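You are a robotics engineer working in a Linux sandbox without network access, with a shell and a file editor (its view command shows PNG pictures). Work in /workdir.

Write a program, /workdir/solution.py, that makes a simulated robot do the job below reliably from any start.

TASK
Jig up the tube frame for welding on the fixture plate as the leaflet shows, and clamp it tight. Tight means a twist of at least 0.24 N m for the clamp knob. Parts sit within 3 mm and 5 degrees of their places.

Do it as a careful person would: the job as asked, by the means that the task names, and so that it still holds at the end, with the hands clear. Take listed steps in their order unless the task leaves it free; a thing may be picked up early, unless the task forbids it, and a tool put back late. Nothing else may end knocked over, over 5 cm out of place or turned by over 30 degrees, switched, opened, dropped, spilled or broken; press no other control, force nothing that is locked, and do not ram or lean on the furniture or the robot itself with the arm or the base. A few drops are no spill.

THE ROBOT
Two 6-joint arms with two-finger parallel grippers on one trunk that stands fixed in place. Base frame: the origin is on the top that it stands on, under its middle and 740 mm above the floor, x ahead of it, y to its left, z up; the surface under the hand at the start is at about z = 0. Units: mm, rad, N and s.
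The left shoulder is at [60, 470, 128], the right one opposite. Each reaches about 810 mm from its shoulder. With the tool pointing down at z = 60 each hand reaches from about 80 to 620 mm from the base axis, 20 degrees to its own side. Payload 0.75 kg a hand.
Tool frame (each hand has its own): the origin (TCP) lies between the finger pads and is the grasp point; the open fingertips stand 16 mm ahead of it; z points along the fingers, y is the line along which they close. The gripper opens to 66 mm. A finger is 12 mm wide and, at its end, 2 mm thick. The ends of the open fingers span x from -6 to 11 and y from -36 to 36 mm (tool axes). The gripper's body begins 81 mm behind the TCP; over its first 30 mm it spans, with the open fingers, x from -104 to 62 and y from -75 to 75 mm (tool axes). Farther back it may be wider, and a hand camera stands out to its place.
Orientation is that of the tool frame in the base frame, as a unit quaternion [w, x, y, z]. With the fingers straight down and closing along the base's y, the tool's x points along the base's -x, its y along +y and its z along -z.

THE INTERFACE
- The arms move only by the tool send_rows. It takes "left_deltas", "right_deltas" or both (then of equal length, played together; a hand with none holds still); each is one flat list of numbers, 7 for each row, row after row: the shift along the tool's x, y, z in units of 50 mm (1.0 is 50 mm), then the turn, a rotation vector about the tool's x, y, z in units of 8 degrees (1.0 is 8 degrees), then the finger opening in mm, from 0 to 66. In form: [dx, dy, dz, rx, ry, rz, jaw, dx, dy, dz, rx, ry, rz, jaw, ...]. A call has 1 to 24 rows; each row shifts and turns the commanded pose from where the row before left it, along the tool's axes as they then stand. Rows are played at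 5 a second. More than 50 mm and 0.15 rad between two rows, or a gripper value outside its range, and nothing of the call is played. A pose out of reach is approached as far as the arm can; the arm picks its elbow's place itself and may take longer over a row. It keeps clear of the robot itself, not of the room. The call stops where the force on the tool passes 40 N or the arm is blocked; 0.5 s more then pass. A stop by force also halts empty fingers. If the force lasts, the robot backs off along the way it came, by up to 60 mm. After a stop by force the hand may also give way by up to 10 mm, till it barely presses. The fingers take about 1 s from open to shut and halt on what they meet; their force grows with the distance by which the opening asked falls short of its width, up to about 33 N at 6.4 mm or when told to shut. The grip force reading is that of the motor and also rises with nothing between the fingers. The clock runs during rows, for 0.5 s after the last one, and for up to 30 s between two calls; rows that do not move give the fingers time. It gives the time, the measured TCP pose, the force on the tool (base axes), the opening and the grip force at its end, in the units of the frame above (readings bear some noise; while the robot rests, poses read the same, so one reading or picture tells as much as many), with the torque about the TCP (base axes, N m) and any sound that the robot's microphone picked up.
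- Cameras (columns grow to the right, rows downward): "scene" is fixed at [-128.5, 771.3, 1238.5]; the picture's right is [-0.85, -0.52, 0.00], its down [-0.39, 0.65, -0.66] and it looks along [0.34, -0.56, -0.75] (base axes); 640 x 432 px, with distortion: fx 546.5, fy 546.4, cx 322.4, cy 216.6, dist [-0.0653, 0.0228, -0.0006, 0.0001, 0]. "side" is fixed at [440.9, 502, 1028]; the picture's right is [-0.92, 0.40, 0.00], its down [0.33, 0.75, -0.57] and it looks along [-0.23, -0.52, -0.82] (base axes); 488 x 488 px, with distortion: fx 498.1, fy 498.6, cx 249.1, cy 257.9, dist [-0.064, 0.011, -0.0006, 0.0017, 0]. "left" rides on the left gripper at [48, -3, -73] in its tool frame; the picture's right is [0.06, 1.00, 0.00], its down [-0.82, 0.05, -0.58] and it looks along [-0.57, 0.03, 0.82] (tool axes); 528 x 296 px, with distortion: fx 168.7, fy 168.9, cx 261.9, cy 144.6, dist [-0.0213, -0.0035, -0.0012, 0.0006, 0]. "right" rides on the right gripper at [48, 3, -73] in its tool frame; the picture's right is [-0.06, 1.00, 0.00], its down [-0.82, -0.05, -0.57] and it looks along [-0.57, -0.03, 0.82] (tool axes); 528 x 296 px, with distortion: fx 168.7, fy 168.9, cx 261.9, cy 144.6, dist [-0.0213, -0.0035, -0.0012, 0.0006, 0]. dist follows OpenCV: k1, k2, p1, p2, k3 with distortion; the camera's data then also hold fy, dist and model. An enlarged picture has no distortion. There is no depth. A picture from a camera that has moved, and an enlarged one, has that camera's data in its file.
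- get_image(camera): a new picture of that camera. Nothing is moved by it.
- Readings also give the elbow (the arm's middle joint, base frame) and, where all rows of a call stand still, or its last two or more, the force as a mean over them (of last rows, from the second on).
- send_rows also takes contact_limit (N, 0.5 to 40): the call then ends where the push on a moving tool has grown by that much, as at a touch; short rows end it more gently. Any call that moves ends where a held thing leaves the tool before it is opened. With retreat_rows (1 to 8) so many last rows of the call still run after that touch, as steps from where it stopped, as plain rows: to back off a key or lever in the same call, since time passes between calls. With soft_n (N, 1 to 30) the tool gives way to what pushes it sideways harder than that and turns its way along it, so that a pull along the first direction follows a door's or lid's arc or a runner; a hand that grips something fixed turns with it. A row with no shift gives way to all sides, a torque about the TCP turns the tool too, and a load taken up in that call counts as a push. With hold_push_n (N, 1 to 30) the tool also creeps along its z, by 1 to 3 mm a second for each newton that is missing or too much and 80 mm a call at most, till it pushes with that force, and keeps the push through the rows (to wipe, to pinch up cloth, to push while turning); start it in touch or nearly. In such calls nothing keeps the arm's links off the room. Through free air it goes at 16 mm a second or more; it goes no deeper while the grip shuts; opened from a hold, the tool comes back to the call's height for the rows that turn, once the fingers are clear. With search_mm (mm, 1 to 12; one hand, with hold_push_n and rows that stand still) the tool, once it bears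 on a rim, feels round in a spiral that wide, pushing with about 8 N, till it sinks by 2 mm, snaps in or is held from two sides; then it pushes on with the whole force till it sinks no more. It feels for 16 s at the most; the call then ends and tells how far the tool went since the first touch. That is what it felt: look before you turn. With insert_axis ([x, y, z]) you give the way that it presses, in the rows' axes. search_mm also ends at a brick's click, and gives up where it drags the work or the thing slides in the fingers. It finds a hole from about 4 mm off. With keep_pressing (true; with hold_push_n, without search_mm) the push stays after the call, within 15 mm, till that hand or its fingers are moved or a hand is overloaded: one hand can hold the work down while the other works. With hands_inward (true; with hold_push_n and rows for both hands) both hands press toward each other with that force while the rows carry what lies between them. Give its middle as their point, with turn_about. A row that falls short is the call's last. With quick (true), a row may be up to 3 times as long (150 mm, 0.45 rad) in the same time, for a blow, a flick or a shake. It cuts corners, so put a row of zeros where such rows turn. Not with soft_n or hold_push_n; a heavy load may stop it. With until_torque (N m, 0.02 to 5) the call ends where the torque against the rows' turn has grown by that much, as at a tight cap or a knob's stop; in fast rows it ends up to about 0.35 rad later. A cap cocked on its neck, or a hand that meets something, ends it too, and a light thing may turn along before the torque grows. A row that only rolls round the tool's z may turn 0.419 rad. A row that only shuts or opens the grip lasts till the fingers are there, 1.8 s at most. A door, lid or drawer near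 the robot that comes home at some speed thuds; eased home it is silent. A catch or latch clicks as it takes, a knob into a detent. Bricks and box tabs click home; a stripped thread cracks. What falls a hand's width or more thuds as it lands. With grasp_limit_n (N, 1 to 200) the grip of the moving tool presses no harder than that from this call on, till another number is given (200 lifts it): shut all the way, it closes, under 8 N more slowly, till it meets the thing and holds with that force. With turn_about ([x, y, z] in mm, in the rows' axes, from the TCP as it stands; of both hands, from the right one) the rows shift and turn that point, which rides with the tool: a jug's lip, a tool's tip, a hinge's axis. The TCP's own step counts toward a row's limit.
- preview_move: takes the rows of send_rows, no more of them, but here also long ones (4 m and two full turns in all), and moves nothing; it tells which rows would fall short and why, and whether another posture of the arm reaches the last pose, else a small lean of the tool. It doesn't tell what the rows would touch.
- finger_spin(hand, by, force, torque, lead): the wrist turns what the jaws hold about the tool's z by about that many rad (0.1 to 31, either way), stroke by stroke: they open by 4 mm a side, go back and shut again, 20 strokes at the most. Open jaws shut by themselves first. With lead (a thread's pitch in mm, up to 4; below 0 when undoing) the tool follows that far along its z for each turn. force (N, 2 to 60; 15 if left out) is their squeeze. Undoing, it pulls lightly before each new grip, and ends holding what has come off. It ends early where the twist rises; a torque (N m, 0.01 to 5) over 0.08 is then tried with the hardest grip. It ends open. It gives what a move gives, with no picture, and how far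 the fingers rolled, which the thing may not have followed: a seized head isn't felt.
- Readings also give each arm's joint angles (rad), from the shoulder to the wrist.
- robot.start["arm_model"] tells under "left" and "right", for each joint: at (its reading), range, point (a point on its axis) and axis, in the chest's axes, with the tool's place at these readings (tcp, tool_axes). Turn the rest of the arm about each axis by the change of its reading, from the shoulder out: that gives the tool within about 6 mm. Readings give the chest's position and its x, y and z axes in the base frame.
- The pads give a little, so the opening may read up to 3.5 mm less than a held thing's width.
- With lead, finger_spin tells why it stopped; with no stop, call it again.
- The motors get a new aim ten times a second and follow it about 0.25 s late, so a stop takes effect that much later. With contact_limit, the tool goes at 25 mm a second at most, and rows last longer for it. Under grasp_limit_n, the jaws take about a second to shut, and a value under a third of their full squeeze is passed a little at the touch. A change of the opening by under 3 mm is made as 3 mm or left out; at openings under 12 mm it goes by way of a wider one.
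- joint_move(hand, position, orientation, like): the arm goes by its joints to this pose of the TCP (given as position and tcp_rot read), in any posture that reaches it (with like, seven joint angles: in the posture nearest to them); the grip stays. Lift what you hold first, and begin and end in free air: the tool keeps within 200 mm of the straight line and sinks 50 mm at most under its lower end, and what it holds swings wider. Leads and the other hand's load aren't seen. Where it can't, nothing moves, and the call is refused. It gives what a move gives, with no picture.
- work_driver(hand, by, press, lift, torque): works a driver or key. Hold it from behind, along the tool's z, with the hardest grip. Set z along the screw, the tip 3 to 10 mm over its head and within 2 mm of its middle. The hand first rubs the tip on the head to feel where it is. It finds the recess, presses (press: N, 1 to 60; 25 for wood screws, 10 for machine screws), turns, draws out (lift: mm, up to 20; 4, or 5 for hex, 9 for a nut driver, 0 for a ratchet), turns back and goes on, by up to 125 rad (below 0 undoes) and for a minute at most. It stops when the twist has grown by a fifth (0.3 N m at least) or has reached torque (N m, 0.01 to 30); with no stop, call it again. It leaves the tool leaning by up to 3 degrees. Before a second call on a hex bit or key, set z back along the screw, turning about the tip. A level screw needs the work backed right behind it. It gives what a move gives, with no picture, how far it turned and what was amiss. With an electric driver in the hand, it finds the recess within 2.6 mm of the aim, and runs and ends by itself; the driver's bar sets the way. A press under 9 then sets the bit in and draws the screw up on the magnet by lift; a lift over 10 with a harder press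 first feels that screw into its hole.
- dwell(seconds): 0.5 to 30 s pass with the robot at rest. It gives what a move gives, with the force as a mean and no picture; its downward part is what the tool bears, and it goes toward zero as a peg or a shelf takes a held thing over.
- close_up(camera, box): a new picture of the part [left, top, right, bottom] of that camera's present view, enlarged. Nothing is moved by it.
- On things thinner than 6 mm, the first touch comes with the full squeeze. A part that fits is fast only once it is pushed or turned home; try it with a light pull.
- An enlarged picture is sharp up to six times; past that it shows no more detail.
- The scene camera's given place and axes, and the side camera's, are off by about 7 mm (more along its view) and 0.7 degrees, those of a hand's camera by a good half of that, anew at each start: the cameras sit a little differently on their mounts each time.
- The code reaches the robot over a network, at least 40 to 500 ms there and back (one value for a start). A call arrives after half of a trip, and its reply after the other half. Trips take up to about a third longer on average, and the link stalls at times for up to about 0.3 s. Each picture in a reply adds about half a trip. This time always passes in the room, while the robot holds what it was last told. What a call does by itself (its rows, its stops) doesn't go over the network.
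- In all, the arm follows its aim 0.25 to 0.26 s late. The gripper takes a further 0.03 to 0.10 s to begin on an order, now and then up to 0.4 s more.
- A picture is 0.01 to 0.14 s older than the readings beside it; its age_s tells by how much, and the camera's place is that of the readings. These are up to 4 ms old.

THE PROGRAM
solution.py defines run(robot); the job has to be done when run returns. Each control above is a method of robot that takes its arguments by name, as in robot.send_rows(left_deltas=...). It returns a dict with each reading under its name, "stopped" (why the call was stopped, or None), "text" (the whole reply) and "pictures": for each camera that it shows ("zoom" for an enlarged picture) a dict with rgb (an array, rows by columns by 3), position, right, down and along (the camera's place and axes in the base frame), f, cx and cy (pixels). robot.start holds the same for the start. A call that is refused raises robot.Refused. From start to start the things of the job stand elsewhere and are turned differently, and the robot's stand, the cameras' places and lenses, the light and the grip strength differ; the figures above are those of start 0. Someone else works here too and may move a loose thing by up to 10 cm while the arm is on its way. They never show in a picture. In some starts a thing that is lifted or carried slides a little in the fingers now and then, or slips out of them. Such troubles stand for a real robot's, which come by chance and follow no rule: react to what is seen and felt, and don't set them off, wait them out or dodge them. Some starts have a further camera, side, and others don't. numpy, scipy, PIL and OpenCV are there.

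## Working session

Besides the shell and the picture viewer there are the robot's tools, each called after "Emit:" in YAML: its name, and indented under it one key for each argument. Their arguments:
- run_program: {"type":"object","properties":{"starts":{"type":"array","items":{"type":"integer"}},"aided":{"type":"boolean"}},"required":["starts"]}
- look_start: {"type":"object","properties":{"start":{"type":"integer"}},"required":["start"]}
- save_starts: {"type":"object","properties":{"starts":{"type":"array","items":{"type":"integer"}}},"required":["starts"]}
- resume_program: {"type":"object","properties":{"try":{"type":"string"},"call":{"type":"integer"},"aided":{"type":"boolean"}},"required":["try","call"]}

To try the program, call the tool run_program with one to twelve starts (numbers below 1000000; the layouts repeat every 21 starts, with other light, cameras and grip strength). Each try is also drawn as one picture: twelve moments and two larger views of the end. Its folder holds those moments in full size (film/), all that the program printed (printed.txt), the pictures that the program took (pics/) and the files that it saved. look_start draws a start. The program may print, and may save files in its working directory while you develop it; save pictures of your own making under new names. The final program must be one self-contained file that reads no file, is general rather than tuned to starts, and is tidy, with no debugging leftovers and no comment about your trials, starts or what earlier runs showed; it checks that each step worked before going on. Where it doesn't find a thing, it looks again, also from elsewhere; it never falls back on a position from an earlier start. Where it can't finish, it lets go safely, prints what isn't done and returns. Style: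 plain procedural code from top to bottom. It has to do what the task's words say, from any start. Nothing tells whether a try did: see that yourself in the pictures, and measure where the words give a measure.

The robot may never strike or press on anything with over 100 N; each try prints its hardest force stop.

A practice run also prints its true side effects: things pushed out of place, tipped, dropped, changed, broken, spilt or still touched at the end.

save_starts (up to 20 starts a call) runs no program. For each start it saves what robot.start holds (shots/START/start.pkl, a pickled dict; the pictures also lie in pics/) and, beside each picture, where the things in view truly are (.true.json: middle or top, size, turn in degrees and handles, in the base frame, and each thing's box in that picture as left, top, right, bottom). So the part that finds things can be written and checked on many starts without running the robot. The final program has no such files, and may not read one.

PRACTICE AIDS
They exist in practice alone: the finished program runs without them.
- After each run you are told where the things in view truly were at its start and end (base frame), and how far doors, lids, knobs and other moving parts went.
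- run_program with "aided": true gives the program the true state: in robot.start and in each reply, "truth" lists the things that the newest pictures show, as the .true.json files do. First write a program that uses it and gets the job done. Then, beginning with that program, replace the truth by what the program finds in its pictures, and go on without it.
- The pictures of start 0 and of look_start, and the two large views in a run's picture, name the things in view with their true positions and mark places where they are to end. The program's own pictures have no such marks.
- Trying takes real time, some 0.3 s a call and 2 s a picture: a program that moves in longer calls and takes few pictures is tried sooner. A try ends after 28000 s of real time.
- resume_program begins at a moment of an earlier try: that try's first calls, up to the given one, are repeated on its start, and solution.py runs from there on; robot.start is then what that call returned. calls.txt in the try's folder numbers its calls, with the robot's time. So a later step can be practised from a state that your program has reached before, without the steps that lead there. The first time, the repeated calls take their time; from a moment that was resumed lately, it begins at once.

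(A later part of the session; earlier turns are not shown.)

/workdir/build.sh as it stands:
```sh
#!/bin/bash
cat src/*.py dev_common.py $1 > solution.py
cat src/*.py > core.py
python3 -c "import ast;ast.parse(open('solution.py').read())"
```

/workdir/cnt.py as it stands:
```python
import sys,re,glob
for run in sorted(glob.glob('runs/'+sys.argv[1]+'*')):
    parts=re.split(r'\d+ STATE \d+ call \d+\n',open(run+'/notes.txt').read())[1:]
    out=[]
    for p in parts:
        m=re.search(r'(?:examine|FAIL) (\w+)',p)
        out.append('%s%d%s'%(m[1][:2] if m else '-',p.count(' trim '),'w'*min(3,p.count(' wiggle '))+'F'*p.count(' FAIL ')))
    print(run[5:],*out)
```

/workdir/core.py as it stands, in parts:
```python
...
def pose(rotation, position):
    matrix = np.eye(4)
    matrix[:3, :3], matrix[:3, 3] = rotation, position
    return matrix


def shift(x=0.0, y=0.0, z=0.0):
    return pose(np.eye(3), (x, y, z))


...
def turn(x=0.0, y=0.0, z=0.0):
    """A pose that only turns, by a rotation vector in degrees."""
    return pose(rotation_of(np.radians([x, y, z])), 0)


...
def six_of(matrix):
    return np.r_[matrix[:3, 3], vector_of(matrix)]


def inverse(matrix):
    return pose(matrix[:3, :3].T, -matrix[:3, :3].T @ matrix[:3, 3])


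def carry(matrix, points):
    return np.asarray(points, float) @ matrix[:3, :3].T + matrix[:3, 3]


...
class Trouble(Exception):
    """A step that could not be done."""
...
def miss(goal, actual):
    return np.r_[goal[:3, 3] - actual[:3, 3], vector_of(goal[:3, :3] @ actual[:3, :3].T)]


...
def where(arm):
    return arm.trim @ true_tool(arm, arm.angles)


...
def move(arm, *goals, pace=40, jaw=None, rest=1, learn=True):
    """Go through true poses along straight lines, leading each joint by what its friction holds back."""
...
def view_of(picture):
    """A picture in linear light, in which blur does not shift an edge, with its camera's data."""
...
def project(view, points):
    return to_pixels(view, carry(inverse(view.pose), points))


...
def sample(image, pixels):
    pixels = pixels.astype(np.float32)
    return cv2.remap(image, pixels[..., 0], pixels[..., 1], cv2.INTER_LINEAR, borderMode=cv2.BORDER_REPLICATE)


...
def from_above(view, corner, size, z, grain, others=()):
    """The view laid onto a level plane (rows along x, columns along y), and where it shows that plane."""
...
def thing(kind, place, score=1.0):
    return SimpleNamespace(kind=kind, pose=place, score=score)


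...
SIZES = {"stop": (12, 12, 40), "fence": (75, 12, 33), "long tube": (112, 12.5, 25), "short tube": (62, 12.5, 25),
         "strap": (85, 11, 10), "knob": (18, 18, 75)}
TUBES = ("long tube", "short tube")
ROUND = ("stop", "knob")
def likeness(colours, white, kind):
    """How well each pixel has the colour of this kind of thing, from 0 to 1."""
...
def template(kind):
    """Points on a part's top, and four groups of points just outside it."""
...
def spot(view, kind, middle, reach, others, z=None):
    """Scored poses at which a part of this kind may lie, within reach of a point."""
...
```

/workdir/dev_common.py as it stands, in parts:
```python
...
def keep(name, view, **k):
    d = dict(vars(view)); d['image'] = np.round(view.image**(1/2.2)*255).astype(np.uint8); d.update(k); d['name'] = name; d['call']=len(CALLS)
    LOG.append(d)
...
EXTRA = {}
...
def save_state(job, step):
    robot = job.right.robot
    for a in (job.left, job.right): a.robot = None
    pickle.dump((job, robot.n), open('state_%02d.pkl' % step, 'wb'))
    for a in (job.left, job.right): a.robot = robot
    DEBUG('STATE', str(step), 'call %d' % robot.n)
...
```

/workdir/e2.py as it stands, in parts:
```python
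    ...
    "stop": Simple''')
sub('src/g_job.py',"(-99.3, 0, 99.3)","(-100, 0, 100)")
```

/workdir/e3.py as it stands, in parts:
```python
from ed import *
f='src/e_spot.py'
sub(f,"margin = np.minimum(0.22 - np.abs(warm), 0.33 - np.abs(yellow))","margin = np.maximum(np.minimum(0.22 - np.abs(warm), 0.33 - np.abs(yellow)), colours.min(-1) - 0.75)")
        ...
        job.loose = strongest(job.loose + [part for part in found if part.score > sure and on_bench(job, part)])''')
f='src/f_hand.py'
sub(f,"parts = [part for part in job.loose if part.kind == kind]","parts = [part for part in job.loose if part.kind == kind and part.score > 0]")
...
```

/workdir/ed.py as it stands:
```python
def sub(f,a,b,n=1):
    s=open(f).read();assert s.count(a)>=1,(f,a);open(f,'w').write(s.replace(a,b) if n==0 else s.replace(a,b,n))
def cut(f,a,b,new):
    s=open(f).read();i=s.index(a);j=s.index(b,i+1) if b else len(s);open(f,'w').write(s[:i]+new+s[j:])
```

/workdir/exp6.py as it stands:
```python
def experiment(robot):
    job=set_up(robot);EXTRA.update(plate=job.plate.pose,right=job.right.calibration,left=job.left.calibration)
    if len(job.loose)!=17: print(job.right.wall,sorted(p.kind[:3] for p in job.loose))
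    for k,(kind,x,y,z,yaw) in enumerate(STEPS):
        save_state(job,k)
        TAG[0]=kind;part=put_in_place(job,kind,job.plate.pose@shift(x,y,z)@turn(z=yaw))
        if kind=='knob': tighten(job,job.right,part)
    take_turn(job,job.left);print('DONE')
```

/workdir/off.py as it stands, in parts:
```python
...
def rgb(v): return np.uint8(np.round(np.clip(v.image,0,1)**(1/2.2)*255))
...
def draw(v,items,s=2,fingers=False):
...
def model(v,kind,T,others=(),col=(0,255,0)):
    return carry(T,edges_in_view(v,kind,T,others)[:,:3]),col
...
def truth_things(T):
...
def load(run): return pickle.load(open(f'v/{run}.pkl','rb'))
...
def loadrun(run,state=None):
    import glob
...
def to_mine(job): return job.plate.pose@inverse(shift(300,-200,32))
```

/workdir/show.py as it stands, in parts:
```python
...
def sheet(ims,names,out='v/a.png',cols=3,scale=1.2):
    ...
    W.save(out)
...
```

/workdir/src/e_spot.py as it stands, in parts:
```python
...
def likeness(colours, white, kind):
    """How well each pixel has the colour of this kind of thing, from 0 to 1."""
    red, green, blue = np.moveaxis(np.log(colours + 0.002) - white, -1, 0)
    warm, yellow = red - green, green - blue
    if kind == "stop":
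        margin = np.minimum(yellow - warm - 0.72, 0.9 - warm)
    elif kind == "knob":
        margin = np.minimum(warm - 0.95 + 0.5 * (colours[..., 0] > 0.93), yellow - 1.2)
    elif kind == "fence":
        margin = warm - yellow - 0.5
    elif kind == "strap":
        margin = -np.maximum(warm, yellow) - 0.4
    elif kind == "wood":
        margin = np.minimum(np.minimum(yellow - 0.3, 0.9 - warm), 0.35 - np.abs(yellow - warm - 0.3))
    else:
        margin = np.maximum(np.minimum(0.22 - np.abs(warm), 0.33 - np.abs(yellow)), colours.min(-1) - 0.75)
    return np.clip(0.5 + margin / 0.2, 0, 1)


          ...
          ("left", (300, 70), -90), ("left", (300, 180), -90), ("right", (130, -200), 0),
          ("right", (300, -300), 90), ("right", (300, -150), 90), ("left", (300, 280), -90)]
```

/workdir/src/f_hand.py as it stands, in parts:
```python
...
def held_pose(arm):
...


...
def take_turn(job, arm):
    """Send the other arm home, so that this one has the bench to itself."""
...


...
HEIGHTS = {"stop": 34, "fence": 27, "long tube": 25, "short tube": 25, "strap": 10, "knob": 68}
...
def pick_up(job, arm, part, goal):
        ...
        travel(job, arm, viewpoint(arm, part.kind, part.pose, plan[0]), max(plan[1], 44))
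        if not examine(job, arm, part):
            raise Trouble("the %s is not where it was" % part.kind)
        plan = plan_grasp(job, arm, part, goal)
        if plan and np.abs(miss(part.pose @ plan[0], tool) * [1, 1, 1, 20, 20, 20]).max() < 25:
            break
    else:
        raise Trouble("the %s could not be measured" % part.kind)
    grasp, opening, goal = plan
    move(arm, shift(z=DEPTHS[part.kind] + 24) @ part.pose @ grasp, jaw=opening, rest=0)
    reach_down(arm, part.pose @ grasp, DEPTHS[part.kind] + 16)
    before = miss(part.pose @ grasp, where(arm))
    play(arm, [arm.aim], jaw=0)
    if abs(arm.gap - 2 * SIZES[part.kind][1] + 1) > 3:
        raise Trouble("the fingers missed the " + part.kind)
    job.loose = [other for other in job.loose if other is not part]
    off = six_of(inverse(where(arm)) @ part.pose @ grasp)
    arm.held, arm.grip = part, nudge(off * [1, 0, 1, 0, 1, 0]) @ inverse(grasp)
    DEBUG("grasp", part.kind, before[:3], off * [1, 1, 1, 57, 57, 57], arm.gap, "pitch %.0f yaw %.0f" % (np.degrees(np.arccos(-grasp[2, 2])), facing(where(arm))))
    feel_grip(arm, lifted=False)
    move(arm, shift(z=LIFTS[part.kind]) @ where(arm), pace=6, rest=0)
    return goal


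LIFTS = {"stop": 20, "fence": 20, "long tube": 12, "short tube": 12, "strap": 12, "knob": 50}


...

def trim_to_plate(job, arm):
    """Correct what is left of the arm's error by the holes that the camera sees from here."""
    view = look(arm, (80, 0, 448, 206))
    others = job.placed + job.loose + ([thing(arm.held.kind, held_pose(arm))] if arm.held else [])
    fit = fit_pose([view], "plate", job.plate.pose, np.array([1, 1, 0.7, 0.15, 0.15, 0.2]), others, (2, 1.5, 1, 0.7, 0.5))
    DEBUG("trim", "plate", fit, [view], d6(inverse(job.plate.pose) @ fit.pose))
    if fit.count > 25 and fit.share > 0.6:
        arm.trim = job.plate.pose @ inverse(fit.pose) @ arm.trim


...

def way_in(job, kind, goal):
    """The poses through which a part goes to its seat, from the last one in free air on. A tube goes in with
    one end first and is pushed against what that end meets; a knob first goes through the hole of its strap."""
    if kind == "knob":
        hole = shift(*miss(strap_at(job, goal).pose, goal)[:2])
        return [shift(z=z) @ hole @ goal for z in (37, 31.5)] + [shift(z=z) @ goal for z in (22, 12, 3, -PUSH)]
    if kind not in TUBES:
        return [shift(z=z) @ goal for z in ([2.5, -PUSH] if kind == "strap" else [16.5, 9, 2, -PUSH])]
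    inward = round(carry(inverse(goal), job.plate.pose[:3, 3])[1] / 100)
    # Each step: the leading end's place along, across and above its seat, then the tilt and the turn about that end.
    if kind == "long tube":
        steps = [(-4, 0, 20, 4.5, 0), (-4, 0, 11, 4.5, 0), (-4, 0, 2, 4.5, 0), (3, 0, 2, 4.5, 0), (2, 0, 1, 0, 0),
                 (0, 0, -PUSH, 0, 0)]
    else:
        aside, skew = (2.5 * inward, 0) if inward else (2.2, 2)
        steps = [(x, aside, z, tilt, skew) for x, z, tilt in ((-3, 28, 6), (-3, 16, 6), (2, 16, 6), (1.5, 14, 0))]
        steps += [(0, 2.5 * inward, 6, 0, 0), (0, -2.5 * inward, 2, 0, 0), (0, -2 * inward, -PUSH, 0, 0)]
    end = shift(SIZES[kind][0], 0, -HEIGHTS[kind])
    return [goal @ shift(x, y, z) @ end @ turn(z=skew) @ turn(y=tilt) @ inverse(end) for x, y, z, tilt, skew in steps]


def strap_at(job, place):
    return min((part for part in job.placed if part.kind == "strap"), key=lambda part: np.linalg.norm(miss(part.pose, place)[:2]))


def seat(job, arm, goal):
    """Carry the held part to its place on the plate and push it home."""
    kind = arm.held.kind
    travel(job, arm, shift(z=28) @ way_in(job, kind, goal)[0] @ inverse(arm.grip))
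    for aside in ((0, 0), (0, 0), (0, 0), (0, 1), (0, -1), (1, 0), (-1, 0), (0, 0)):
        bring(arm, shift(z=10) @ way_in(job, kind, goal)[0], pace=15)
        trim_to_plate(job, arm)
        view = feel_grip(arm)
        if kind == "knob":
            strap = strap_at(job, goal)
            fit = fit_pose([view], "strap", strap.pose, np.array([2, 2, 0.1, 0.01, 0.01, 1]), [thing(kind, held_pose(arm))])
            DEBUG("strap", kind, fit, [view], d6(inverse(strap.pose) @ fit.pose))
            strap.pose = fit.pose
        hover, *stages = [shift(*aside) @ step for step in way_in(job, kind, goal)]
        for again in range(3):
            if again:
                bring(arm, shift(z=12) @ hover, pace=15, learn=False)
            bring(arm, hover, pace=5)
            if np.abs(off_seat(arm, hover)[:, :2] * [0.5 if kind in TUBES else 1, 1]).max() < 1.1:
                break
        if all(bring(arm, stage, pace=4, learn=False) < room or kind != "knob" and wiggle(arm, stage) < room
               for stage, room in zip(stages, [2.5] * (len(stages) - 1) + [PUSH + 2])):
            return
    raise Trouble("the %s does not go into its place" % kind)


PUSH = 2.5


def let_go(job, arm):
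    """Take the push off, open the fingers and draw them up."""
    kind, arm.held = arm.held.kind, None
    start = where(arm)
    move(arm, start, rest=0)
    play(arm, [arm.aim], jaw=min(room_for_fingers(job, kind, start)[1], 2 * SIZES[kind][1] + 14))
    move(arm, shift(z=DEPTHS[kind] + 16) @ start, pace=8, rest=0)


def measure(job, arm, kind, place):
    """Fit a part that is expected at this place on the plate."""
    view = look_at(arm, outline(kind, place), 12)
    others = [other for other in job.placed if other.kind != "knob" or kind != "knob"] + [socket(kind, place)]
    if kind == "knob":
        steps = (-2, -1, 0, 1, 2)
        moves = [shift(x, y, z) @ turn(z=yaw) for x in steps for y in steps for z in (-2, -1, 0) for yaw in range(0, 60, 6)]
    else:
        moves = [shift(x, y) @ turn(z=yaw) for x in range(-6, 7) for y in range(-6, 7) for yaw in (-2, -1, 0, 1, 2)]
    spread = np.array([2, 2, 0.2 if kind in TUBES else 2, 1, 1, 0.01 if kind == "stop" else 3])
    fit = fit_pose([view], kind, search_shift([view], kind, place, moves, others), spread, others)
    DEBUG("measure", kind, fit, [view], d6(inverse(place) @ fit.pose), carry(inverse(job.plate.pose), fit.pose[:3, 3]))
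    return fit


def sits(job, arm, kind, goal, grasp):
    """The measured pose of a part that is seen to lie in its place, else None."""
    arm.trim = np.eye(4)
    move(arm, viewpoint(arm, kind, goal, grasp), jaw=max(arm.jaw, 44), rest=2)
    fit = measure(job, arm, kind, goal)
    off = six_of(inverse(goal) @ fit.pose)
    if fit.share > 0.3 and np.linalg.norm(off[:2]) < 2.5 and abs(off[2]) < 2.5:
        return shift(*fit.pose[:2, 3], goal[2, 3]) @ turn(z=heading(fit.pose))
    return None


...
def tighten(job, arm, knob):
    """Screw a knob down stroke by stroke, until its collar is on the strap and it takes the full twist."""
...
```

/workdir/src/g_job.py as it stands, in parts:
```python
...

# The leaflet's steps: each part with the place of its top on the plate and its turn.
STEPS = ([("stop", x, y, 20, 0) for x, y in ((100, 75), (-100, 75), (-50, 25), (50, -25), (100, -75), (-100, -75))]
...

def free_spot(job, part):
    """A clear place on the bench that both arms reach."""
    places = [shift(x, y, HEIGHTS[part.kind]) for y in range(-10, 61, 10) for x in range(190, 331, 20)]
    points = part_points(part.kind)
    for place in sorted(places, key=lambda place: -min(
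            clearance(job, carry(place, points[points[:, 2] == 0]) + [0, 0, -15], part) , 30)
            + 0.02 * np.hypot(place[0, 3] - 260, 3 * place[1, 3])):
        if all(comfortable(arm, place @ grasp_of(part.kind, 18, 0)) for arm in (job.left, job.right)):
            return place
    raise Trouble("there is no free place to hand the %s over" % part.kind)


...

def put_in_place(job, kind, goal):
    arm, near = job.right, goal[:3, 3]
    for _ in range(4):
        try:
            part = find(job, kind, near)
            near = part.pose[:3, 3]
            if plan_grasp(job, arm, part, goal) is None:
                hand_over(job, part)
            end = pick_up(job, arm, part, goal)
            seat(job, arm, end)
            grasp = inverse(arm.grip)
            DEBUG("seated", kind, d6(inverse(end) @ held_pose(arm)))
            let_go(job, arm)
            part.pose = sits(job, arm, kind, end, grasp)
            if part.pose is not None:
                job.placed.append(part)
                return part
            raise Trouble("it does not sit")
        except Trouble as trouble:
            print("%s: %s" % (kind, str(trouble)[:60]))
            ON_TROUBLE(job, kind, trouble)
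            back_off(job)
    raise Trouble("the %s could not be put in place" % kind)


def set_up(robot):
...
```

```bash
cd /workdir && python3 cnt.py 021; grep -h "measure [sl]\|anchor" runs/021_start{8,9,10}/notes.txt | cut -c1-150
python3 - <<'E'
from off import *
import re
ims=[]
for s in (8,9,10):
    D,L,job=loadrun(f'021_start{s}')
    i=[int(re.search(r'#(\d+)',l)[1]) for l in open(f'runs/021_start{s}/notes.txt') if re.search('measure (sho|lon)',l)]
    k=i[{8:2,9:0,10:2}[s]];v=L[k];ims.append(draw(v,[model(v,a,T) for a,T in v.fits],s=1))
sheet(ims,['8','9','10'],cols=3,scale=1)
E
```

```text
021_start10 st1 st1 st1 st1 st1 st1 fe1 fe1 lo1 lo2ww sh10wwwFFFF
021_start8 st1w st1 st1 st1w st1 st1 fe1w fe1 lo3ww lo1 sh9wwwFFFF
021_start9 st1 st1 st1 st1 st1 st1 fe1 fe1 lo9wwwFFFF
42 measure stop sh0.87 n89 #26 [0.9 0.2 0.5 0.2 0.1 2.0] [100.9 75.2 20.5]
63 measure stop sh0.96 n98 #32 [0.4 0.4 0.8 0.3 0.2 -2.0] [-99.6 75.4 20.8]
80 measure stop sh0.92 n94 #38 [0.6 0.6 0.4 0.2 0.1 2.0] [-49.4 25.6 20.4]
98 measure stop sh0.85 n87 #44 [-0.1 0.5 -0.2 0.2 0.1 2.0] [49.9 -24.5 19.8]
116 measure stop sh0.97 n83 #50 [0.6 0.3 -0.5 0.7 -0.0 2.0] [100.6 -74.7 19.5]
132 measure stop sh0.91 n89 #56 [-0.1 0.7 -0.1 0.4 0.0 -1.0] [-100.1 -74.3 19.9]
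206 measure long tube sh0.98 n176 #78 [0.8 0.4 -0.1 0.2 0.1 0.7] [74.6 0.8 24.9]
228 measure long tube sh0.99 n178 #84 [-2.4 0.2 0.0 -0.1 -0.2 -0.0] [-74.8 2.4 25.0]
263 measure short tube sh1.00 n98 #93 [-2.5 -0.5 0.1 -0.0 0.0 0.0] [-2.5 -100.5 25.1]
41 measure stop sh0.95 n96 #26 [0.5 0.1 -0.2 0.1 0.1 2.0] [100.5 75.1 19.8]
57 measure stop sh0.98 n100 #32 [0.2 0.4 0.5 0.2 0.1 -1.0] [-99.8 75.4 20.5]
74 measure stop sh0.94 n96 #38 [0.2 -0.2 -0.1 0.2 0.1 -1.0] [-49.8 24.8 19.9]
90 measure stop sh0.93 n92 #44 [0.5 0.1 -0.1 0.2 0.1 2.0] [50.5 -24.9 19.9]
107 measure stop sh0.93 n92 #50 [-0.1 -0.4 -0.4 0.2 0.1 0.0] [99.9 -75.4 19.6]
126 measure stop sh0.97 n99 #56 [0.3 -0.2 -0.1 0.1 0.1 -1.0] [-99.7 -75.2 19.9]
178 measure long tube sh0.98 n176 #74 [-2.5 0.6 0.1 0.1 -0.3 -0.2] [75.6 2.5 25.1]
40 measure stop sh0.88 n90 #26 [-0.1 0.2 -0.3 -0.0 -0.1 2.0] [99.9 75.2 19.7]
61 measure stop sh0.92 n94 #32 [-0.2 0.4 0.0 0.1 0.0 2.0] [-100.2 75.4 20.0]
79 measure stop sh0.93 n95 #38 [0.5 0.2 -0.1 0.1 -0.1 2.0] [-49.5 25.2 19.9]
95 measure stop sh0.87 n89 #44 [0.1 0.2 -0.2 -0.1 -0.1 2.0] [50.1 -24.8 19.8]
111 measure stop sh0.86 n88 #50 [-0.1 -0.1 -0.2 -0.1 -0.1 2.0] [99.9 -75.1 19.8]
127 measure stop sh0.94 n96 #56 [0.4 -0.1 0.4 0.2 -0.0 2.0] [-99.6 -75.1 20.4]
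178 measure long tube sh0.99 n178 #74 [-0.1 -0.3 0.1 -0.2 -0.4 0.1] [74.7 0.1 25.1]
206 measure long tube sh1.00 n180 #82 [1.7 -0.3 -0.0 -0.0 0.3 -0.1] [-74.7 1.7 25.0]
244 measure short tube sh0.95 n92 #91 [2.5 -1.3 0.1 -0.1 -0.1 -0.1] [2.5 -101.3 25.1]
```

```bash
cd /workdir && cat > e4.py <<'E'
from ed import *
f='src/f_hand.py'
sub(f,"def trim_to_plate(job, arm):","def trim_to_plate(job, arm, part):")
sub(f,"    others = job.placed + job.loose + ([thing(arm.held.kind, held_pose(arm))] if arm.held else [])\n","    others = job.placed + job.loose + [part]\n")
sub(f,"        trim_to_plate(job, arm)\n","        trim_to_plate(job, arm, thing(kind, held_pose(arm)))\n")
sub(f,'''    fit = measure(job, arm, kind, goal)
    off = six_of(inverse(goal) @ fit.pose)
    if fit.share > 0.3 and np.linalg.norm(off[:2]) < 2.5 and abs(off[2]) < 2.5:''','''    trim_to_plate(job, arm, thing(kind, goal))
    fit = measure(job, arm, kind, goal)
    off = six_of(inverse(goal) @ fit.pose)
    if fit.share > 0.35 and (np.abs(off[:3]) < [4.5 if kind in TUBES else 2.5, 2.3, 3]).all():''')
E
python3 e4.py; ./build.sh exp6.py; grep -n "lo\|wig" runs/021_start8/notes.txt | sed -n 1,32p | cut -c1-130; python3 -c "
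from off import *
D,L,job=loadrun('021_start8');print(L[-1].truth[-1],[t for t in L[-1].truth if 'rack' in t['name']])"
```

```text
10:36 wiggle stop [-0.6 -0.9 -7.3 -0.6 -0.9 -7.3] -2.9
54:92 wiggle stop [-0.8 -0.5 -0.9 -0.8 -0.5 -0.9] 1.8
96:143 wiggle fence [-0.2 -0.3 -4.8 -0.2 -1.0 -5.7] -4.6
117:169 examine long tube sh0.89 n225 #70
118:175 grasp long tube [-0.9 0.2 1.2] [0.8 0.0 -1.8 0.2 0.2 0.2] 24.6 pitch 0 yaw 5
119:175 grip long tube sh0.93 n95 #71 [-0.1 0.5 -0.1 -0.0 -0.2 0.2] / 0.93 0.93
120:178 bring long tube [-0.4 1.2 1.6 -0.4 1.2 2.1] 0.5
122:178 grip long tube sh0.84 n86 #73 [0.0 -0.6 -0.3 -0.0 -0.1 0.5] / 0.84 0.94
123:179 bring long tube [-0.3 1.1 0.5 -0.3 -0.1 1.3] 1.0
124:180 bring long tube [0.0 1.3 -4.4 -0.0 1.9 -6.5] -8.6
125:181 bring long tube [-0.3 0.3 -0.4 -0.3 -1.0 -0.1] 1.1
126:182 bring long tube [-0.2 0.5 -0.8 -0.2 0.4 0.2] 1.5
127:183 bring long tube [-0.3 0.6 0.5 -0.3 1.1 1.8] 1.2
128:184 bring long tube [-1.9 -0.9 1.5 -1.9 -0.6 1.3] -2.1
129:185 bring long tube [0.5 -0.3 7.4 0.5 -1.1 9.9] 12.1
130:186 wiggle long tube [0.7 -0.2 6.4 0.6 -0.7 10.8] 2.2
131:187 bring long tube [0.0 -0.4 1.8 0.0 -0.6 1.6] -3.4
133:187 SLID long tube sh0.93 n94 #75 [0.7 0.0 -0.8 0.0 6.2 -0.2] / 0.44 0.93
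134:188 bring long tube [-0.8 0.9 -5.5 -0.8 1.4 -7.3] -3.0
135:189 bring long tube [-0.2 0.2 -3.4 -0.2 0.8 -4.6] -9.0
136:190 bring long tube [0.0 -0.5 1.0 0.0 0.2 1.1] 2.1
137:191 bring long tube [-0.5 0.8 0.1 -0.6 -0.2 1.0] 1.9
138:192 bring long tube [-0.1 -0.2 0.9 -0.1 0.0 1.6] 3.9
139:193 bring long tube [-3.0 0.1 0.7 -3.0 -0.1 -0.2] -2.4
140:194 bring long tube [-0.6 -0.2 8.7 -0.6 -0.1 9.3] 9.8
141:195 wiggle long tube [-0.5 -0.3 6.7 -0.6 0.1 11.2] -3.0
142:196 bring long tube [-0.4 -0.4 -1.5 -0.4 -0.4 -1.3] -7.8
144:196 SLID long tube sh0.98 n100 #77 [0.6 -0.1 -1.4 -0.0 6.2 -0.2] / 0.43 0.98
145:197 bring long tube [-1.3 -0.4 -2.8 -1.3 -0.4 -3.2] -3.4
146:198 bring long tube [-0.6 -0.5 0.5 -0.6 -0.3 0.6] 2.2
147:199 bring long tube [0.7 0.7 1.1 0.7 1.2 1.1] 1.9
148:200 bring long tube [-3.5 -0.5 0.9 -3.5 0.6 -0.0] -0.9
{'name': 'clamp knob', 'centre': [214.0, -535.0, 41.0], 'size': [36.0, 36.0, 68.0], 'yaw': -93.0, 'tilt': 0, 'foot_top_z': [7.0, 75.0]} []
```

```bash
cd /workdir && ls shots | tr '\n' ' '; ls shots/3/pics; python3 - <<'E'
import json,glob
d=json.load(open(glob.glob('shots/3/pics/*scene.true.json')[0]))
print(type(d), d.keys() if isinstance(d,dict) else '')
T=d['things'] if isinstance(d,dict) else d
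print(sorted({t['name'] for t in T}));print({k for t in T for k in t})
E
ls runs/021_start8 runs/021_start8/film | tr '\n' ' '; cat show.py
```

```text
0 1 10 11 12 13 14 15 16 17 18 19 2 3 4 5 6 7 8 9 000_left.json
000_left.png
000_left.true.json
000_right.json
000_right.png
000_right.true.json
000_scene.json
000_scene.png
000_scene.true.json
000_side.json
000_side.png
000_side.true.json
<class 'dict'> dict_keys(['time_s', 'things'])
['clamp knob', 'clamp strap', 'fence bar', 'long tube', 'round stop', 'short tube']
{'size', 'yaw', 'name', 'tilt', 'foot_top_z', 'centre', 'box'}
runs/021_start8: calls.txt film film.png log.pkl notes.txt pics printed.txt solution.py state_00.pkl state_01.pkl state_02.pkl state_03.pkl state_04.pkl state_05.pkl state_06.pkl state_07.pkl state_08.pkl state_09.pkl state_10.pkl  runs/021_start8/film: 00_0s.png 01_37s.png 02_67s.png 03_109s.png 04_156s.png 05_195s.png 06_273s.png 07_341s.png 08_471s.png 09_652s.png 10_725s.png 11_831s.png import pickle,sys,numpy as np
from PIL import Image, ImageDraw
def sheet(ims,names,out='v/a.png',cols=3,scale=1.2):
    ims=[Image.fromarray(np.uint8(i)) for i in ims]
    ims=[i.resize((int(i.width*scale),int(i.height*scale)),Image.LANCZOS) for i in ims]
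    w=max(i.width for i in ims);h=max(i.height for i in ims)
    W=Image.new('RGB',(w*min(cols,len(ims)),h*((len(ims)+cols-1)//cols)));d=ImageDraw.Draw(W)
    for k,i in enumerate(ims):
        W.paste(i,((k%cols)*w,(k//cols)*h));d.text(((k%cols)*w+3,(k//cols)*h+3),str(names[k]),fill=(255,255,0))
    W.save(out)
if __name__=='__main__':
    L=pickle.load(open(f'runs/{sys.argv[1]}/log.pkl','rb'))['log']
    idx=eval('np.r_['+sys.argv[2]+']')
    sheet([L[i]['image'] for i in idx],[f"{i} {L[i]['name']}" for i in idx],cols=int(sys.argv[3]) if len(sys.argv)>3 else 3,scale=float(sys.argv[4]) if len(sys.argv)>4 else 1.2)
```

```bash
cd /workdir && cat > e5.py <<'E'
from ed import *
f='src/f_hand.py'
cut(f,"def way_in(","def strap_at",'''def way_in(job, step, goal):
    """The poses through which a part goes to its seat, from the last one in free air on."""
    end = shift(SIZES[step.kind][0], 0, -HEIGHTS[step.kind])
    poses = [goal @ shift(x, y, z) @ end @ turn(z=skew) @ turn(y=tilt) @ inverse(end) for x, y, z, tilt, skew in step.way]
    if step.kind == "knob":
        poses[:2] = [shift(*miss(strap_at(job, goal).pose, goal)[:2]) @ above for above in poses[:2]]
    return poses


''')
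sub(f,"def seat(job, arm, goal):","def seat(job, arm, step, goal):")
sub(f,"way_in(job, kind, goal)","way_in(job, step, goal)",0)
sub(f,"[shift(*aside) @ step for step in way_in","[shift(*aside) @ stage for stage in way_in")
sub(f,"PUSH = 2.5\n\n\n","")
sub(f,'''    move(arm, shift(z=LIFTS[part.kind]) @ where(arm), pace=6, rest=0)
    return goal
''','''    move(arm, shift(z=LIFTS[part.kind]) @ where(arm), pace=6, rest=0)
    if part.kind in ROUND:
        return end
    arm.grip = arm.grip @ inverse(end) @ goal
    return goal
''')
sub(f,"    grasp, opening, goal = plan\n","    grasp, opening, end = plan\n")
f='src/g_job.py'
cut(f,"# The leaflet's steps","def free_spot",'''PUSH = 2.5


def straight_down(*heights):
    return [(0, 0, z, 0, 0) for z in heights + (-PUSH,)]


# The ways into the seats. Each row gives the place of the part's leading end along, across and above its seat (mm),
# then the part's tilt and turn about that end (degrees). A tube passes one obstacle at a time and leans on it to
# gain room for the next; a knob first goes through the hole of its strap.
PINNED, LAID_ON, SCREWED = straight_down(16.5, 9, 2), straight_down(2.5), straight_down(37, 31.5, 22, 12, 3)
BETWEEN_FENCES = [(-4, -2, 19, 8, 0), (-4, -2, 10, 8, 0), (-4, -0.3, 10, 8, -1.2), (-4, -0.3, 2, 8, -1.2),
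                  (3, 0.5, 2, 8, 0.8), (2.5, 0.5, 1, 0, 0.8), (0, 0, -PUSH, 0, 0)]
AT_FENCE = [(-3, 2.5, 28, 6, 0), (-3, 2.5, 16, 6, 0), (2, 2.5, 16, 6, 0), (1.5, 2.5, 14, 0, 0), (0, 2.5, 6, 0, 0),
            (0, -2.5, 2, 0, 0), (0, -2, -PUSH, 0, 0)]
BETWEEN_STOPS = [(-3, 2.2, 28, 6, 2), (-3, 2.2, 16, 6, 2), (2, 2.2, 16, 6, 2), (1.5, 2.2, 14, 0, 2), (0, 0, 6, 0, 0),
                 (0, 0, -PUSH, 0, 0)]

# The leaflet's steps: each part with the place of its top on the plate, its turn and its way in.
STEPS = [SimpleNamespace(kind=kind, place=shift(x, y, z) @ turn(z=yaw), way=way) for kind, x, y, z, yaw, way in [
    ("stop", 100, 75, 20, 0, PINNED), ("stop", -100, 75, 20, 0, PINNED), ("stop", -50, 25, 20, 0, PINNED),
    ("stop", 50, -25, 20, 0, PINNED), ("stop", 100, -75, 20, 0, PINNED), ("stop", -100, -75, 20, 0, PINNED),
    ("fence", 0, 125, 13, 0, PINNED), ("fence", 0, -125, 13, 0, PINNED),
    ("long tube", 75, 0, 25, -90, BETWEEN_FENCES), ("long tube", -75, 0, 25, 90, BETWEEN_FENCES),
    ("short tube", 0, -100, 25, 0, AT_FENCE), ("short tube", 0, 0, 25, 0, BETWEEN_STOPS),
    ("short tube", 0, 100, 25, 180, AT_FENCE),
    ("strap", 0, 75, 35, 0, LAID_ON), ("strap", 0, -75, 35, 0, LAID_ON),
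    ("knob", 0, 75, 68, 0, SCREWED), ("knob", 0, -75, 68, 0, SCREWED)]]


''')
sub(f,'''def put_in_place(job, kind, goal):
''','''def put_in_place(job, step):
    kind, goal = step.kind, job.plate.pose @ step.place
''')
sub(f,"seat(job, arm, end)","seat(job, arm, step, end)")
sub(f,'''            raise Trouble("it does not sit")''','''            print("does not sit"); raise Halt''')
open('exp6.py','w').write('''def experiment(robot):
    sc=view_of(robot.start['pictures']['scene']);u=project(sc,[(640,-170,0)])[0]
    keep('leaflet',view_of(robot.close_up(camera='scene',box=[int(u[0]-70),int(u[1]-47),int(u[0]+70),int(u[1]+47)])['pictures']['zoom']))
    job=set_up(robot);EXTRA.update(plate=job.plate.pose,right=job.right.calibration,left=job.left.calibration)
    if len(job.loose)!=17: print(len(job.loose),'found')
    for k,step in enumerate(STEPS):
        save_state(job,k)
        TAG[0]=step.kind;part=put_in_place(job,step)
        if step.kind=='knob': tighten(job,job.right,part)
    take_turn(job,job.left);print('DONE')
''')
E
python3 e5.py; ./build.sh exp6.py
```

```text
(no output)
```

Emit:
run_program:
  starts: [8,9,10,11]
  aided: true

```text
start 8: the program ran to its end; ended at 863 s after 503 calls; force stops 0; side effects: none; picture: runs/022_start8/film.png
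truly, at the start (base frame, mm): round stop middle [385.0, -423.0, 23.0], turned -93.0 degrees; round stop middle [382.0, -480.0, 23.0], turned -93.0 degrees; round stop middle [380.0, -536.0, 23.0], turned -93.0 degrees; round stop middle [440.0, -425.0, 23.0], turned -93.0 degrees; round stop middle [437.0, -482.0, 23.0], turned -93.0 degrees; round stop middle [434.0, -539.0, 23.0], turned -93.0 degrees; fence bar middle [265.0, -417.0, 20.0], turned -93.0 degrees; fence bar middle [262.0, -474.0, 20.0], turned -93.0 degrees; long tube middle [187.0, -11.0, 13.0], turned 6.0 degrees; long tube middle [242.0, 45.0, 13.0], turned -2.0 degrees; short tube middle [197.0, 115.0, 13.0], turned 5.0 degrees; short tube middle [403.0, 121.0, 13.0], turned -26.0 degrees; short tube middle [320.0, 211.0, 13.0], turned -8.0 degrees; clamp strap middle [459.0, -52.0, 5.0], turned -82.0 degrees; clamp strap middle [468.0, -264.0, 5.0], turned -84.0 degrees; clamp knob middle [214.0, -535.0, 41.0], turned -93.0 degrees
truly, at the end (base frame, mm): round stop middle [400.0, -125.0, 35.0], turned -93.0 degrees; round stop middle [250.0, -175.0, 35.0], turned -94.0 degrees; round stop middle [400.0, -275.0, 35.0], turned -93.0 degrees; round stop middle [200.0, -125.0, 35.0], turned -94.0 degrees; round stop middle [350.0, -225.0, 35.0], turned -94.0 degrees; round stop middle [200.0, -275.0, 35.0], turned -94.0 degrees; fence bar middle [300.0, -75.0, 32.0], turned -90.0 degrees; fence bar middle [300.0, -325.0, 32.0], turned -90.0 degrees; long tube middle [376.0, -201.0, 45.0], turned 90.0 degrees; long tube middle [224.0, -199.0, 45.0], turned -90.0 degrees; short tube middle [299.0, -300.0, 45.0], turned 0.0 degrees; short tube middle [403.0, 121.0, 13.0], turned -26.0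 degrees; short tube middle [299.0, -201.0, 45.0], turned 0.0 degrees; clamp strap middle [459.0, -52.0, 5.0], turned -82.0 degrees; clamp strap middle [468.0, -264.0, 5.0], turned -84.0 degrees; clamp knob middle [212.0, -533.0, 41.0], turned -93.0 degrees
16 found
short tube: no short tube was found
short tube: no short tube was found
short tube: no short tube was found
short tube: no short tube was found
CRASH   raise Trouble("the %s could not be put in place" % kind)
<run_path>.Trouble: the short tube could not be put in place

start 9: the program ran to its end; ended at 1026 s after 655 calls; force stops 0; side effects: none; picture: runs/022_start9/film.png
truly, at the start (base frame, mm): round stop middle [421.0, -416.0, 23.0], turned -90.0 degrees; round stop middle [420.0, -473.0, 23.0], turned -90.0 degrees; round stop middle [420.0, -530.0, 23.0], turned -90.0 degrees; round stop middle [476.0, -416.0, 23.0], turned -90.0 degrees; round stop middle [475.0, -473.0, 23.0], turned -90.0 degrees; round stop middle [475.0, -530.0, 23.0], turned -90.0 degrees; fence bar middle [301.0, -415.0, 20.0], turned -90.0 degrees; fence bar middle [300.0, -472.0, 20.0], turned -90.0 degrees; long tube middle [222.0, -13.0, 13.0], turned -4.0 degrees; long tube middle [282.0, 52.0, 13.0], turned 4.0 degrees; short tube middle [241.0, 114.0, 13.0], turned 2.0 degrees; short tube middle [383.0, 141.0, 13.0], turned -1.0 degrees; short tube middle [224.0, 185.0, 13.0], turned 13.0 degrees; clamp strap middle [465.0, -42.0, 5.0], turned -90.0 degrees; clamp strap middle [474.0, -286.0, 5.0], turned -95.0 degrees; clamp knob middle [255.0, -535.0, 41.0], turned -90.0 degrees
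truly, at the end (base frame, mm): round stop middle [400.0, -125.0, 35.0], turned -90.0 degrees; round stop middle [200.0, -275.0, 35.0], turned -90.0 degrees; round stop middle [250.0, -175.0, 35.0], turned -90.0 degrees; round stop middle [200.0, -125.0, 35.0], turned -90.0 degrees; round stop middle [350.0, -225.0, 35.0], turned -92.0 degrees; round stop middle [400.0, -275.0, 35.0], turned -95.0 degrees; fence bar middle [300.0, -75.0, 32.0], turned -90.0 degrees; fence bar middle [300.0, -325.0, 32.0], turned -90.0 degrees; long tube middle [376.0, -199.0, 45.0], turned -90.0 degrees; long tube middle [225.0, -200.0, 45.0], turned 90.0 degrees; short tube middle [301.0, -200.0, 45.0], turned -1.0 degrees; short tube middle [301.0, -298.0, 45.0], turned 0.0 degrees; short tube middle [301.0, -100.0, 45.0], turned 0.0 degrees; clamp strap middle [300.0, -275.0, 62.0], turned 180.0 degrees; clamp strap middle [300.0, -125.0, 62.0], turned 180.0 degrees; clamp knob middle [300.0, -275.0, 60.0], turned -130.0 degrees
16 found
short tube: the short tube is not where it was
DONE

start 10: the program ran to its end; ended at 1122 s after 647 calls; force stops 0; side effects: none; picture: runs/022_start10/film.png
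truly, at the start (base frame, mm): round stop middle [384.0, -410.0, 23.0], turned -95.0 degrees; round stop middle [379.0, -466.0, 23.0], turned -95.0 degrees; round stop middle [374.0, -523.0, 23.0], turned -95.0 degrees; round stop middle [438.0, -414.0, 23.0], turned -95.0 degrees; round stop middle [434.0, -471.0, 23.0], turned -95.0 degrees; round stop middle [429.0, -528.0, 23.0], turned -95.0 degrees; fence bar middle [264.0, -399.0, 20.0], turned -95.0 degrees; fence bar middle [259.0, -456.0, 20.0], turned -95.0 degrees; long tube middle [320.0, 8.0, 13.0], turned -1.0 degrees; long tube middle [279.0, 55.0, 13.0], turned 1.0 degrees; short tube middle [233.0, 101.0, 13.0], turned -1.0 degrees; short tube middle [416.0, 132.0, 13.0], turned 12.0 degrees; short tube middle [148.0, 147.0, 13.0], turned 4.0 degrees; clamp strap middle [487.0, -30.0, 5.0], turned -84.0 degrees; clamp strap middle [464.0, -224.0, 5.0], turned -106.0 degrees; clamp knob middle [209.0, -515.0, 41.0], turned -95.0 degrees
truly, at the end (base frame, mm): round stop middle [400.0, -125.0, 35.0], turned -93.0 degrees; round stop middle [250.0, -175.0, 35.0], turned -94.0 degrees; round stop middle [400.0, -275.0, 35.0], turned -99.0 degrees; round stop middle [200.0, -125.0, 35.0], turned -98.0 degrees; round stop middle [350.0, -225.0, 35.0], turned -95.0 degrees; round stop middle [200.0, -275.0, 35.0], turned -93.0 degrees; fence bar middle [300.0, -75.0, 32.0], turned -90.0 degrees; fence bar middle [300.0, -325.0, 32.0], turned -90.0 degrees; long tube middle [376.0, -201.0, 45.0], turned -90.0 degrees; long tube middle [225.0, -199.0, 45.0], turned 91.0 degrees; short tube middle [302.0, -301.0, 45.0], turned 0.0 degrees; short tube middle [301.0, -199.0, 45.0], turned 0.0 degrees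; short tube middle [299.0, -99.0, 45.0], turned 0.0 degrees; clamp strap middle [301.0, -125.0, 62.0], turned 0.0 degrees; clamp strap middle [299.0, -275.0, 62.0], turned 180.0 degrees; clamp knob middle [300.0, -275.0, 60.0], turned -108.0 degrees
DONE

start 11: the program ran to its end; ended at 938 s after 630 calls; force stops 0; side effects: none; picture: runs/022_start11/film.png
truly, at the start (base frame, mm): round stop middle [421.0, -405.0, 23.0], turned -90.0 degrees; round stop middle [421.0, -462.0, 23.0], turned -90.0 degrees; round stop middle [421.0, -519.0, 23.0], turned -90.0 degrees; round stop middle [476.0, -404.0, 23.0], turned -90.0 degrees; round stop middle [476.0, -461.0, 23.0], turned -90.0 degrees; round stop middle [476.0, -518.0, 23.0], turned -90.0 degrees; fence bar middle [301.0, -405.0, 20.0], turned -90.0 degrees; fence bar middle [301.0, -462.0, 20.0], turned -90.0 degrees; long tube middle [283.0, 4.0, 13.0], turned 2.0 degrees; long tube middle [299.0, 56.0, 13.0], turned 3.0 degrees; short tube middle [153.0, 113.0, 13.0], turned -1.0 degrees; short tube middle [323.0, 117.0, 13.0], turned 0.0 degrees; short tube middle [252.0, 207.0, 13.0], turned -1.0 degrees; clamp strap middle [472.0, -31.0, 5.0], turned -84.0 degrees; clamp strap middle [475.0, -230.0, 5.0], turned -90.0 degrees; clamp knob middle [256.0, -525.0, 41.0], turned -90.0 degrees
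truly, at the end (base frame, mm): round stop middle [400.0, -125.0, 35.0], turned -91.0 degrees; round stop middle [250.0, -175.0, 35.0], turned -91.0 degrees; round stop middle [400.0, -275.0, 35.0], turned -93.0 degrees; round stop middle [200.0, -125.0, 35.0], turned -94.0 degrees; round stop middle [350.0, -225.0, 35.0], turned -93.0 degrees; round stop middle [200.0, -275.0, 35.0], turned -91.0 degrees; fence bar middle [300.0, -75.0, 32.0], turned -90.0 degrees; fence bar middle [300.0, -325.0, 32.0], turned -90.0 degrees; long tube middle [376.0, -199.0, 45.0], turned 90.0 degrees; long tube middle [225.0, -199.0, 45.0], turned 91.0 degrees; short tube middle [302.0, -300.0, 45.0], turned 0.0 degrees; short tube middle [301.0, -199.0, 45.0], turned 0.0 degrees; short tube middle [301.0, -100.0, 45.0], turned 0.0 degrees; clamp strap middle [301.0, -125.0, 62.0], turned 0.0 degrees; clamp strap middle [300.0, -275.0, 62.0], turned 180.0 degrees; clamp knob middle [300.0, -125.0, 60.0], turned -115.0 degrees
DONE
```

```bash
cd /workdir && python3 cnt.py 022; cat > an29.py <<'E'
from off import *
ims=[];nm=[]
for s,xy in ((8,(403,121)),(9,None)):
    D,L,job=loadrun(f'022_start{s}',0);G=to_mine(job)
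    vs=[v for v in L if getattr(v,'arm','')=='left' and v.name==''][-2:]
    miss_=[t for t in truth_things(D['extra']['truth']) if min(np.linalg.norm((G@t.pose)[:2,3]-p.pose[:2,3]) for p in job.loose if p.kind==t.kind)>15]
    for P in miss_:
        P.pose=G@P.pose
        for v in vs:
            c=sample(v.image,project(v,carry(P.pose,template(P.kind)[0]))[None])[0];l=np.log(c+.002)-v.white
            print(s,P.kind,P.pose[:2,3],np.r_[c.mean(0),(l[:,0]-l[:,1]).mean(),(l[:,1]-l[:,2]).mean()],np.log(np.median(v.image[...,1])),[round(p.score,2) for p in spot(v,P.kind,P.pose[:3,3],30,[])])
            ims.append(draw(v,[(carry(P.pose,template(P.kind)[0]),(255,0,0))],s=1));nm.append(s)
for s in (8,9):
    D,L,job=loadrun(f'022_start{s}',0);ims.append(cv2.resize(rgb(L[0]),(528,354)));nm.append(s)
sheet(ims,nm,cols=3,scale=1)
E
python3 an29.py
```

```text
022_start10 st2w st2 st2 st2 st2 st2 fe3w fe2w lo2w lo2 sh2 sh2 sh2 st2 st2 kn2 kn3
022_start11 st2 st2 st2 st2 st2 st2 fe2 fe2 lo2 lo2 sh2 sh2 sh2 st2 st2 kn2 kn2
022_start8 st2 st2w st2w st2 st2 st2w fe2w fe2 lo2 lo2 sh2 sh2 sh0FFFF
022_start9 st2 st2 st2 st2 st2 st2 fe2 fe2 lo2 lo2 sh3wF sh2 sh2 st2 st2 kn2 kn2
8 short tube [407.99 115.75] [ 0.19  0.19  0.2  -0.05  0.01] -2.9078627 [np.float32(0.44)]
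8 short tube [407.99 115.75] [0.12 0.12 0.12 0.03 0.1 ] -2.1264157 []
9 short tube [217.35 187.49] [0.19 0.24 0.19 0.37 0.51] -2.7218366 []
9 short tube [217.35 187.49] [0.57 0.88 0.94 0.12 0.2 ] -1.9312139 [np.float32(0.44)]
```

View /workdir/v/a.png

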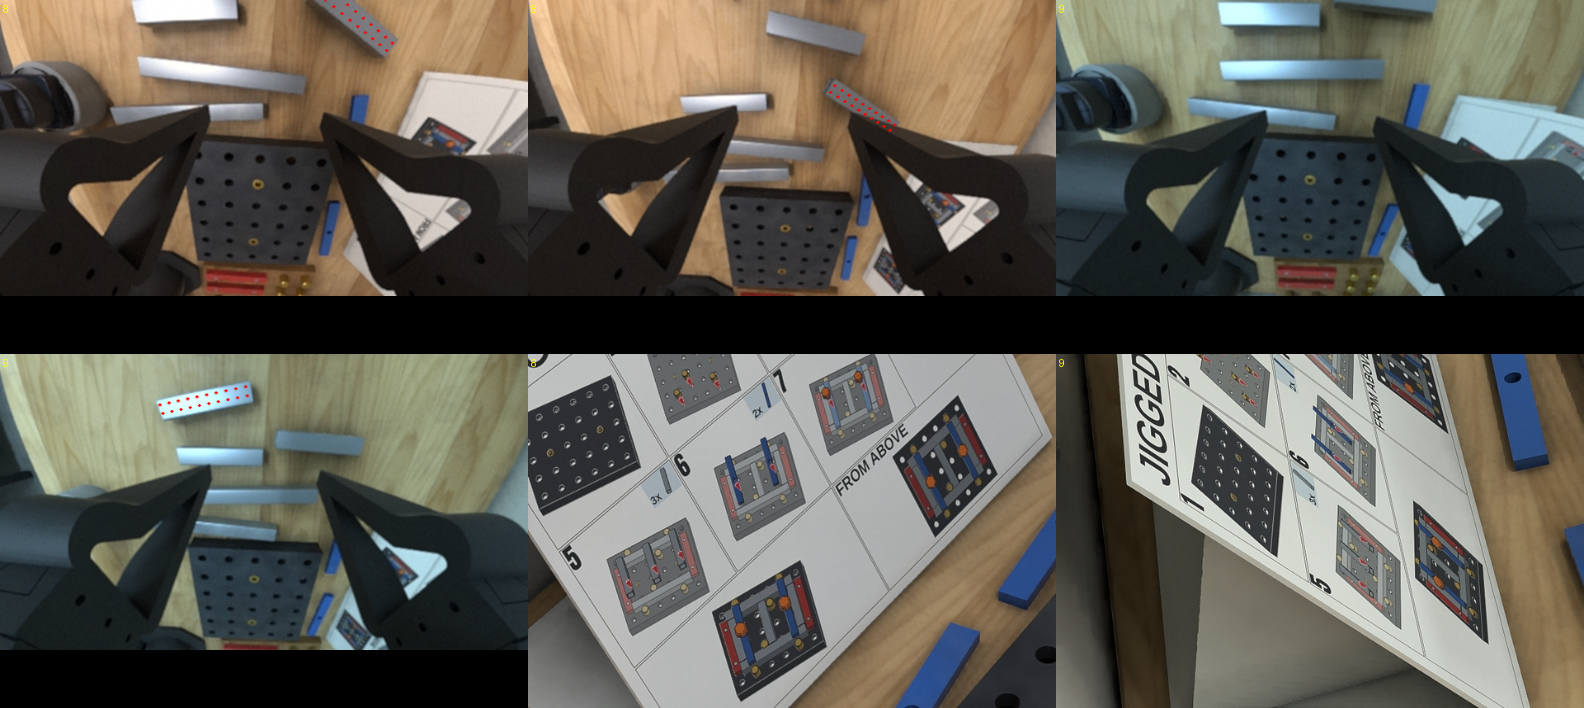

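```bash
cd /workdir && cat > an30.py <<'E'
from off import *
ims=[];nm=[]
for s,xy,k in ((8,(408,116),-2),(8,(408,116),-1),(9,(217,187),-1)):
    D,L,job=loadrun(f'022_start{s}',0)
    v=[v for v in L if getattr(v,'arm','')=='left' and v.name==''][k]
    top,seen=from_above(v,np.array(xy)-120,(240,240),25,2,[]);like=likeness(top,v.white,'short tube');b=np.log(top[...,1]+.002)
    ims+=[np.uint8(top.clip(0,1)**(1/2.2)*255),np.dstack([like*255,like*(b>np.median(b[seen])-1.3)*255,~seen*255])];nm+=[s,s];print(v.white)
sheet(ims,nm,cols=6,scale=2)
E
python3 an30.py
```

```text
[0.04 0.   0.07]
[0.04 0.   0.07]
[-0.58  0.    0.3 ]
```

View /workdir/v/a.png

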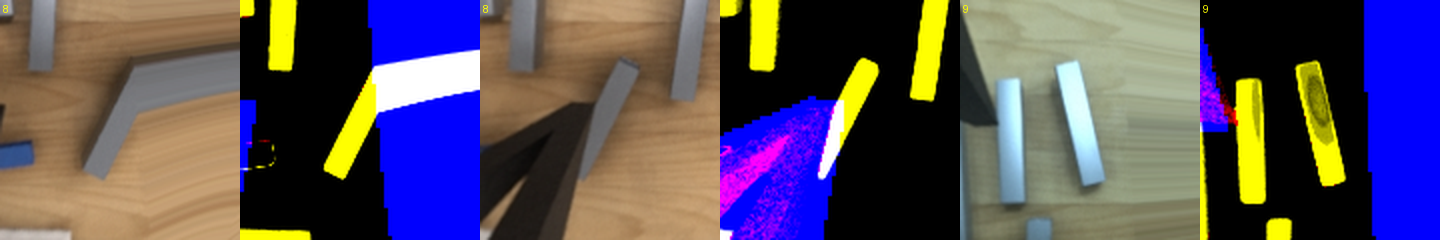

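```bash
cd /workdir && cat > e6.py <<'E'
from ed import *
f='src/e_spot.py'
sub(f,"margin = np.maximum(np.minimum(0.22 - np.abs(warm), 0.33 - np.abs(yellow)), colours.min(-1) - 0.75)","margin = np.minimum(0.22 + 0.35 * (colours.max(-1) > 0.85) - np.abs(warm), 0.33 - np.abs(yellow))")
sub(f,'''("left", (300, 280), -90)]''','''("left", (300, 280), -90),
          ("left", (300, 125), -90), ("left", (300, 230), -90), ("left", (400, 120), 0), ("left", (220, 120), 0)]''')
sub('exp6.py',"int(u[0]-70),int(u[1]-47),int(u[0]+70),int(u[1]+47)","int(u[0]-60),int(u[1]-30),int(u[0]+60),int(u[1]+51)")
E
python3 e6.py; ./build.sh exp6.py
```

```text
(no output)
```

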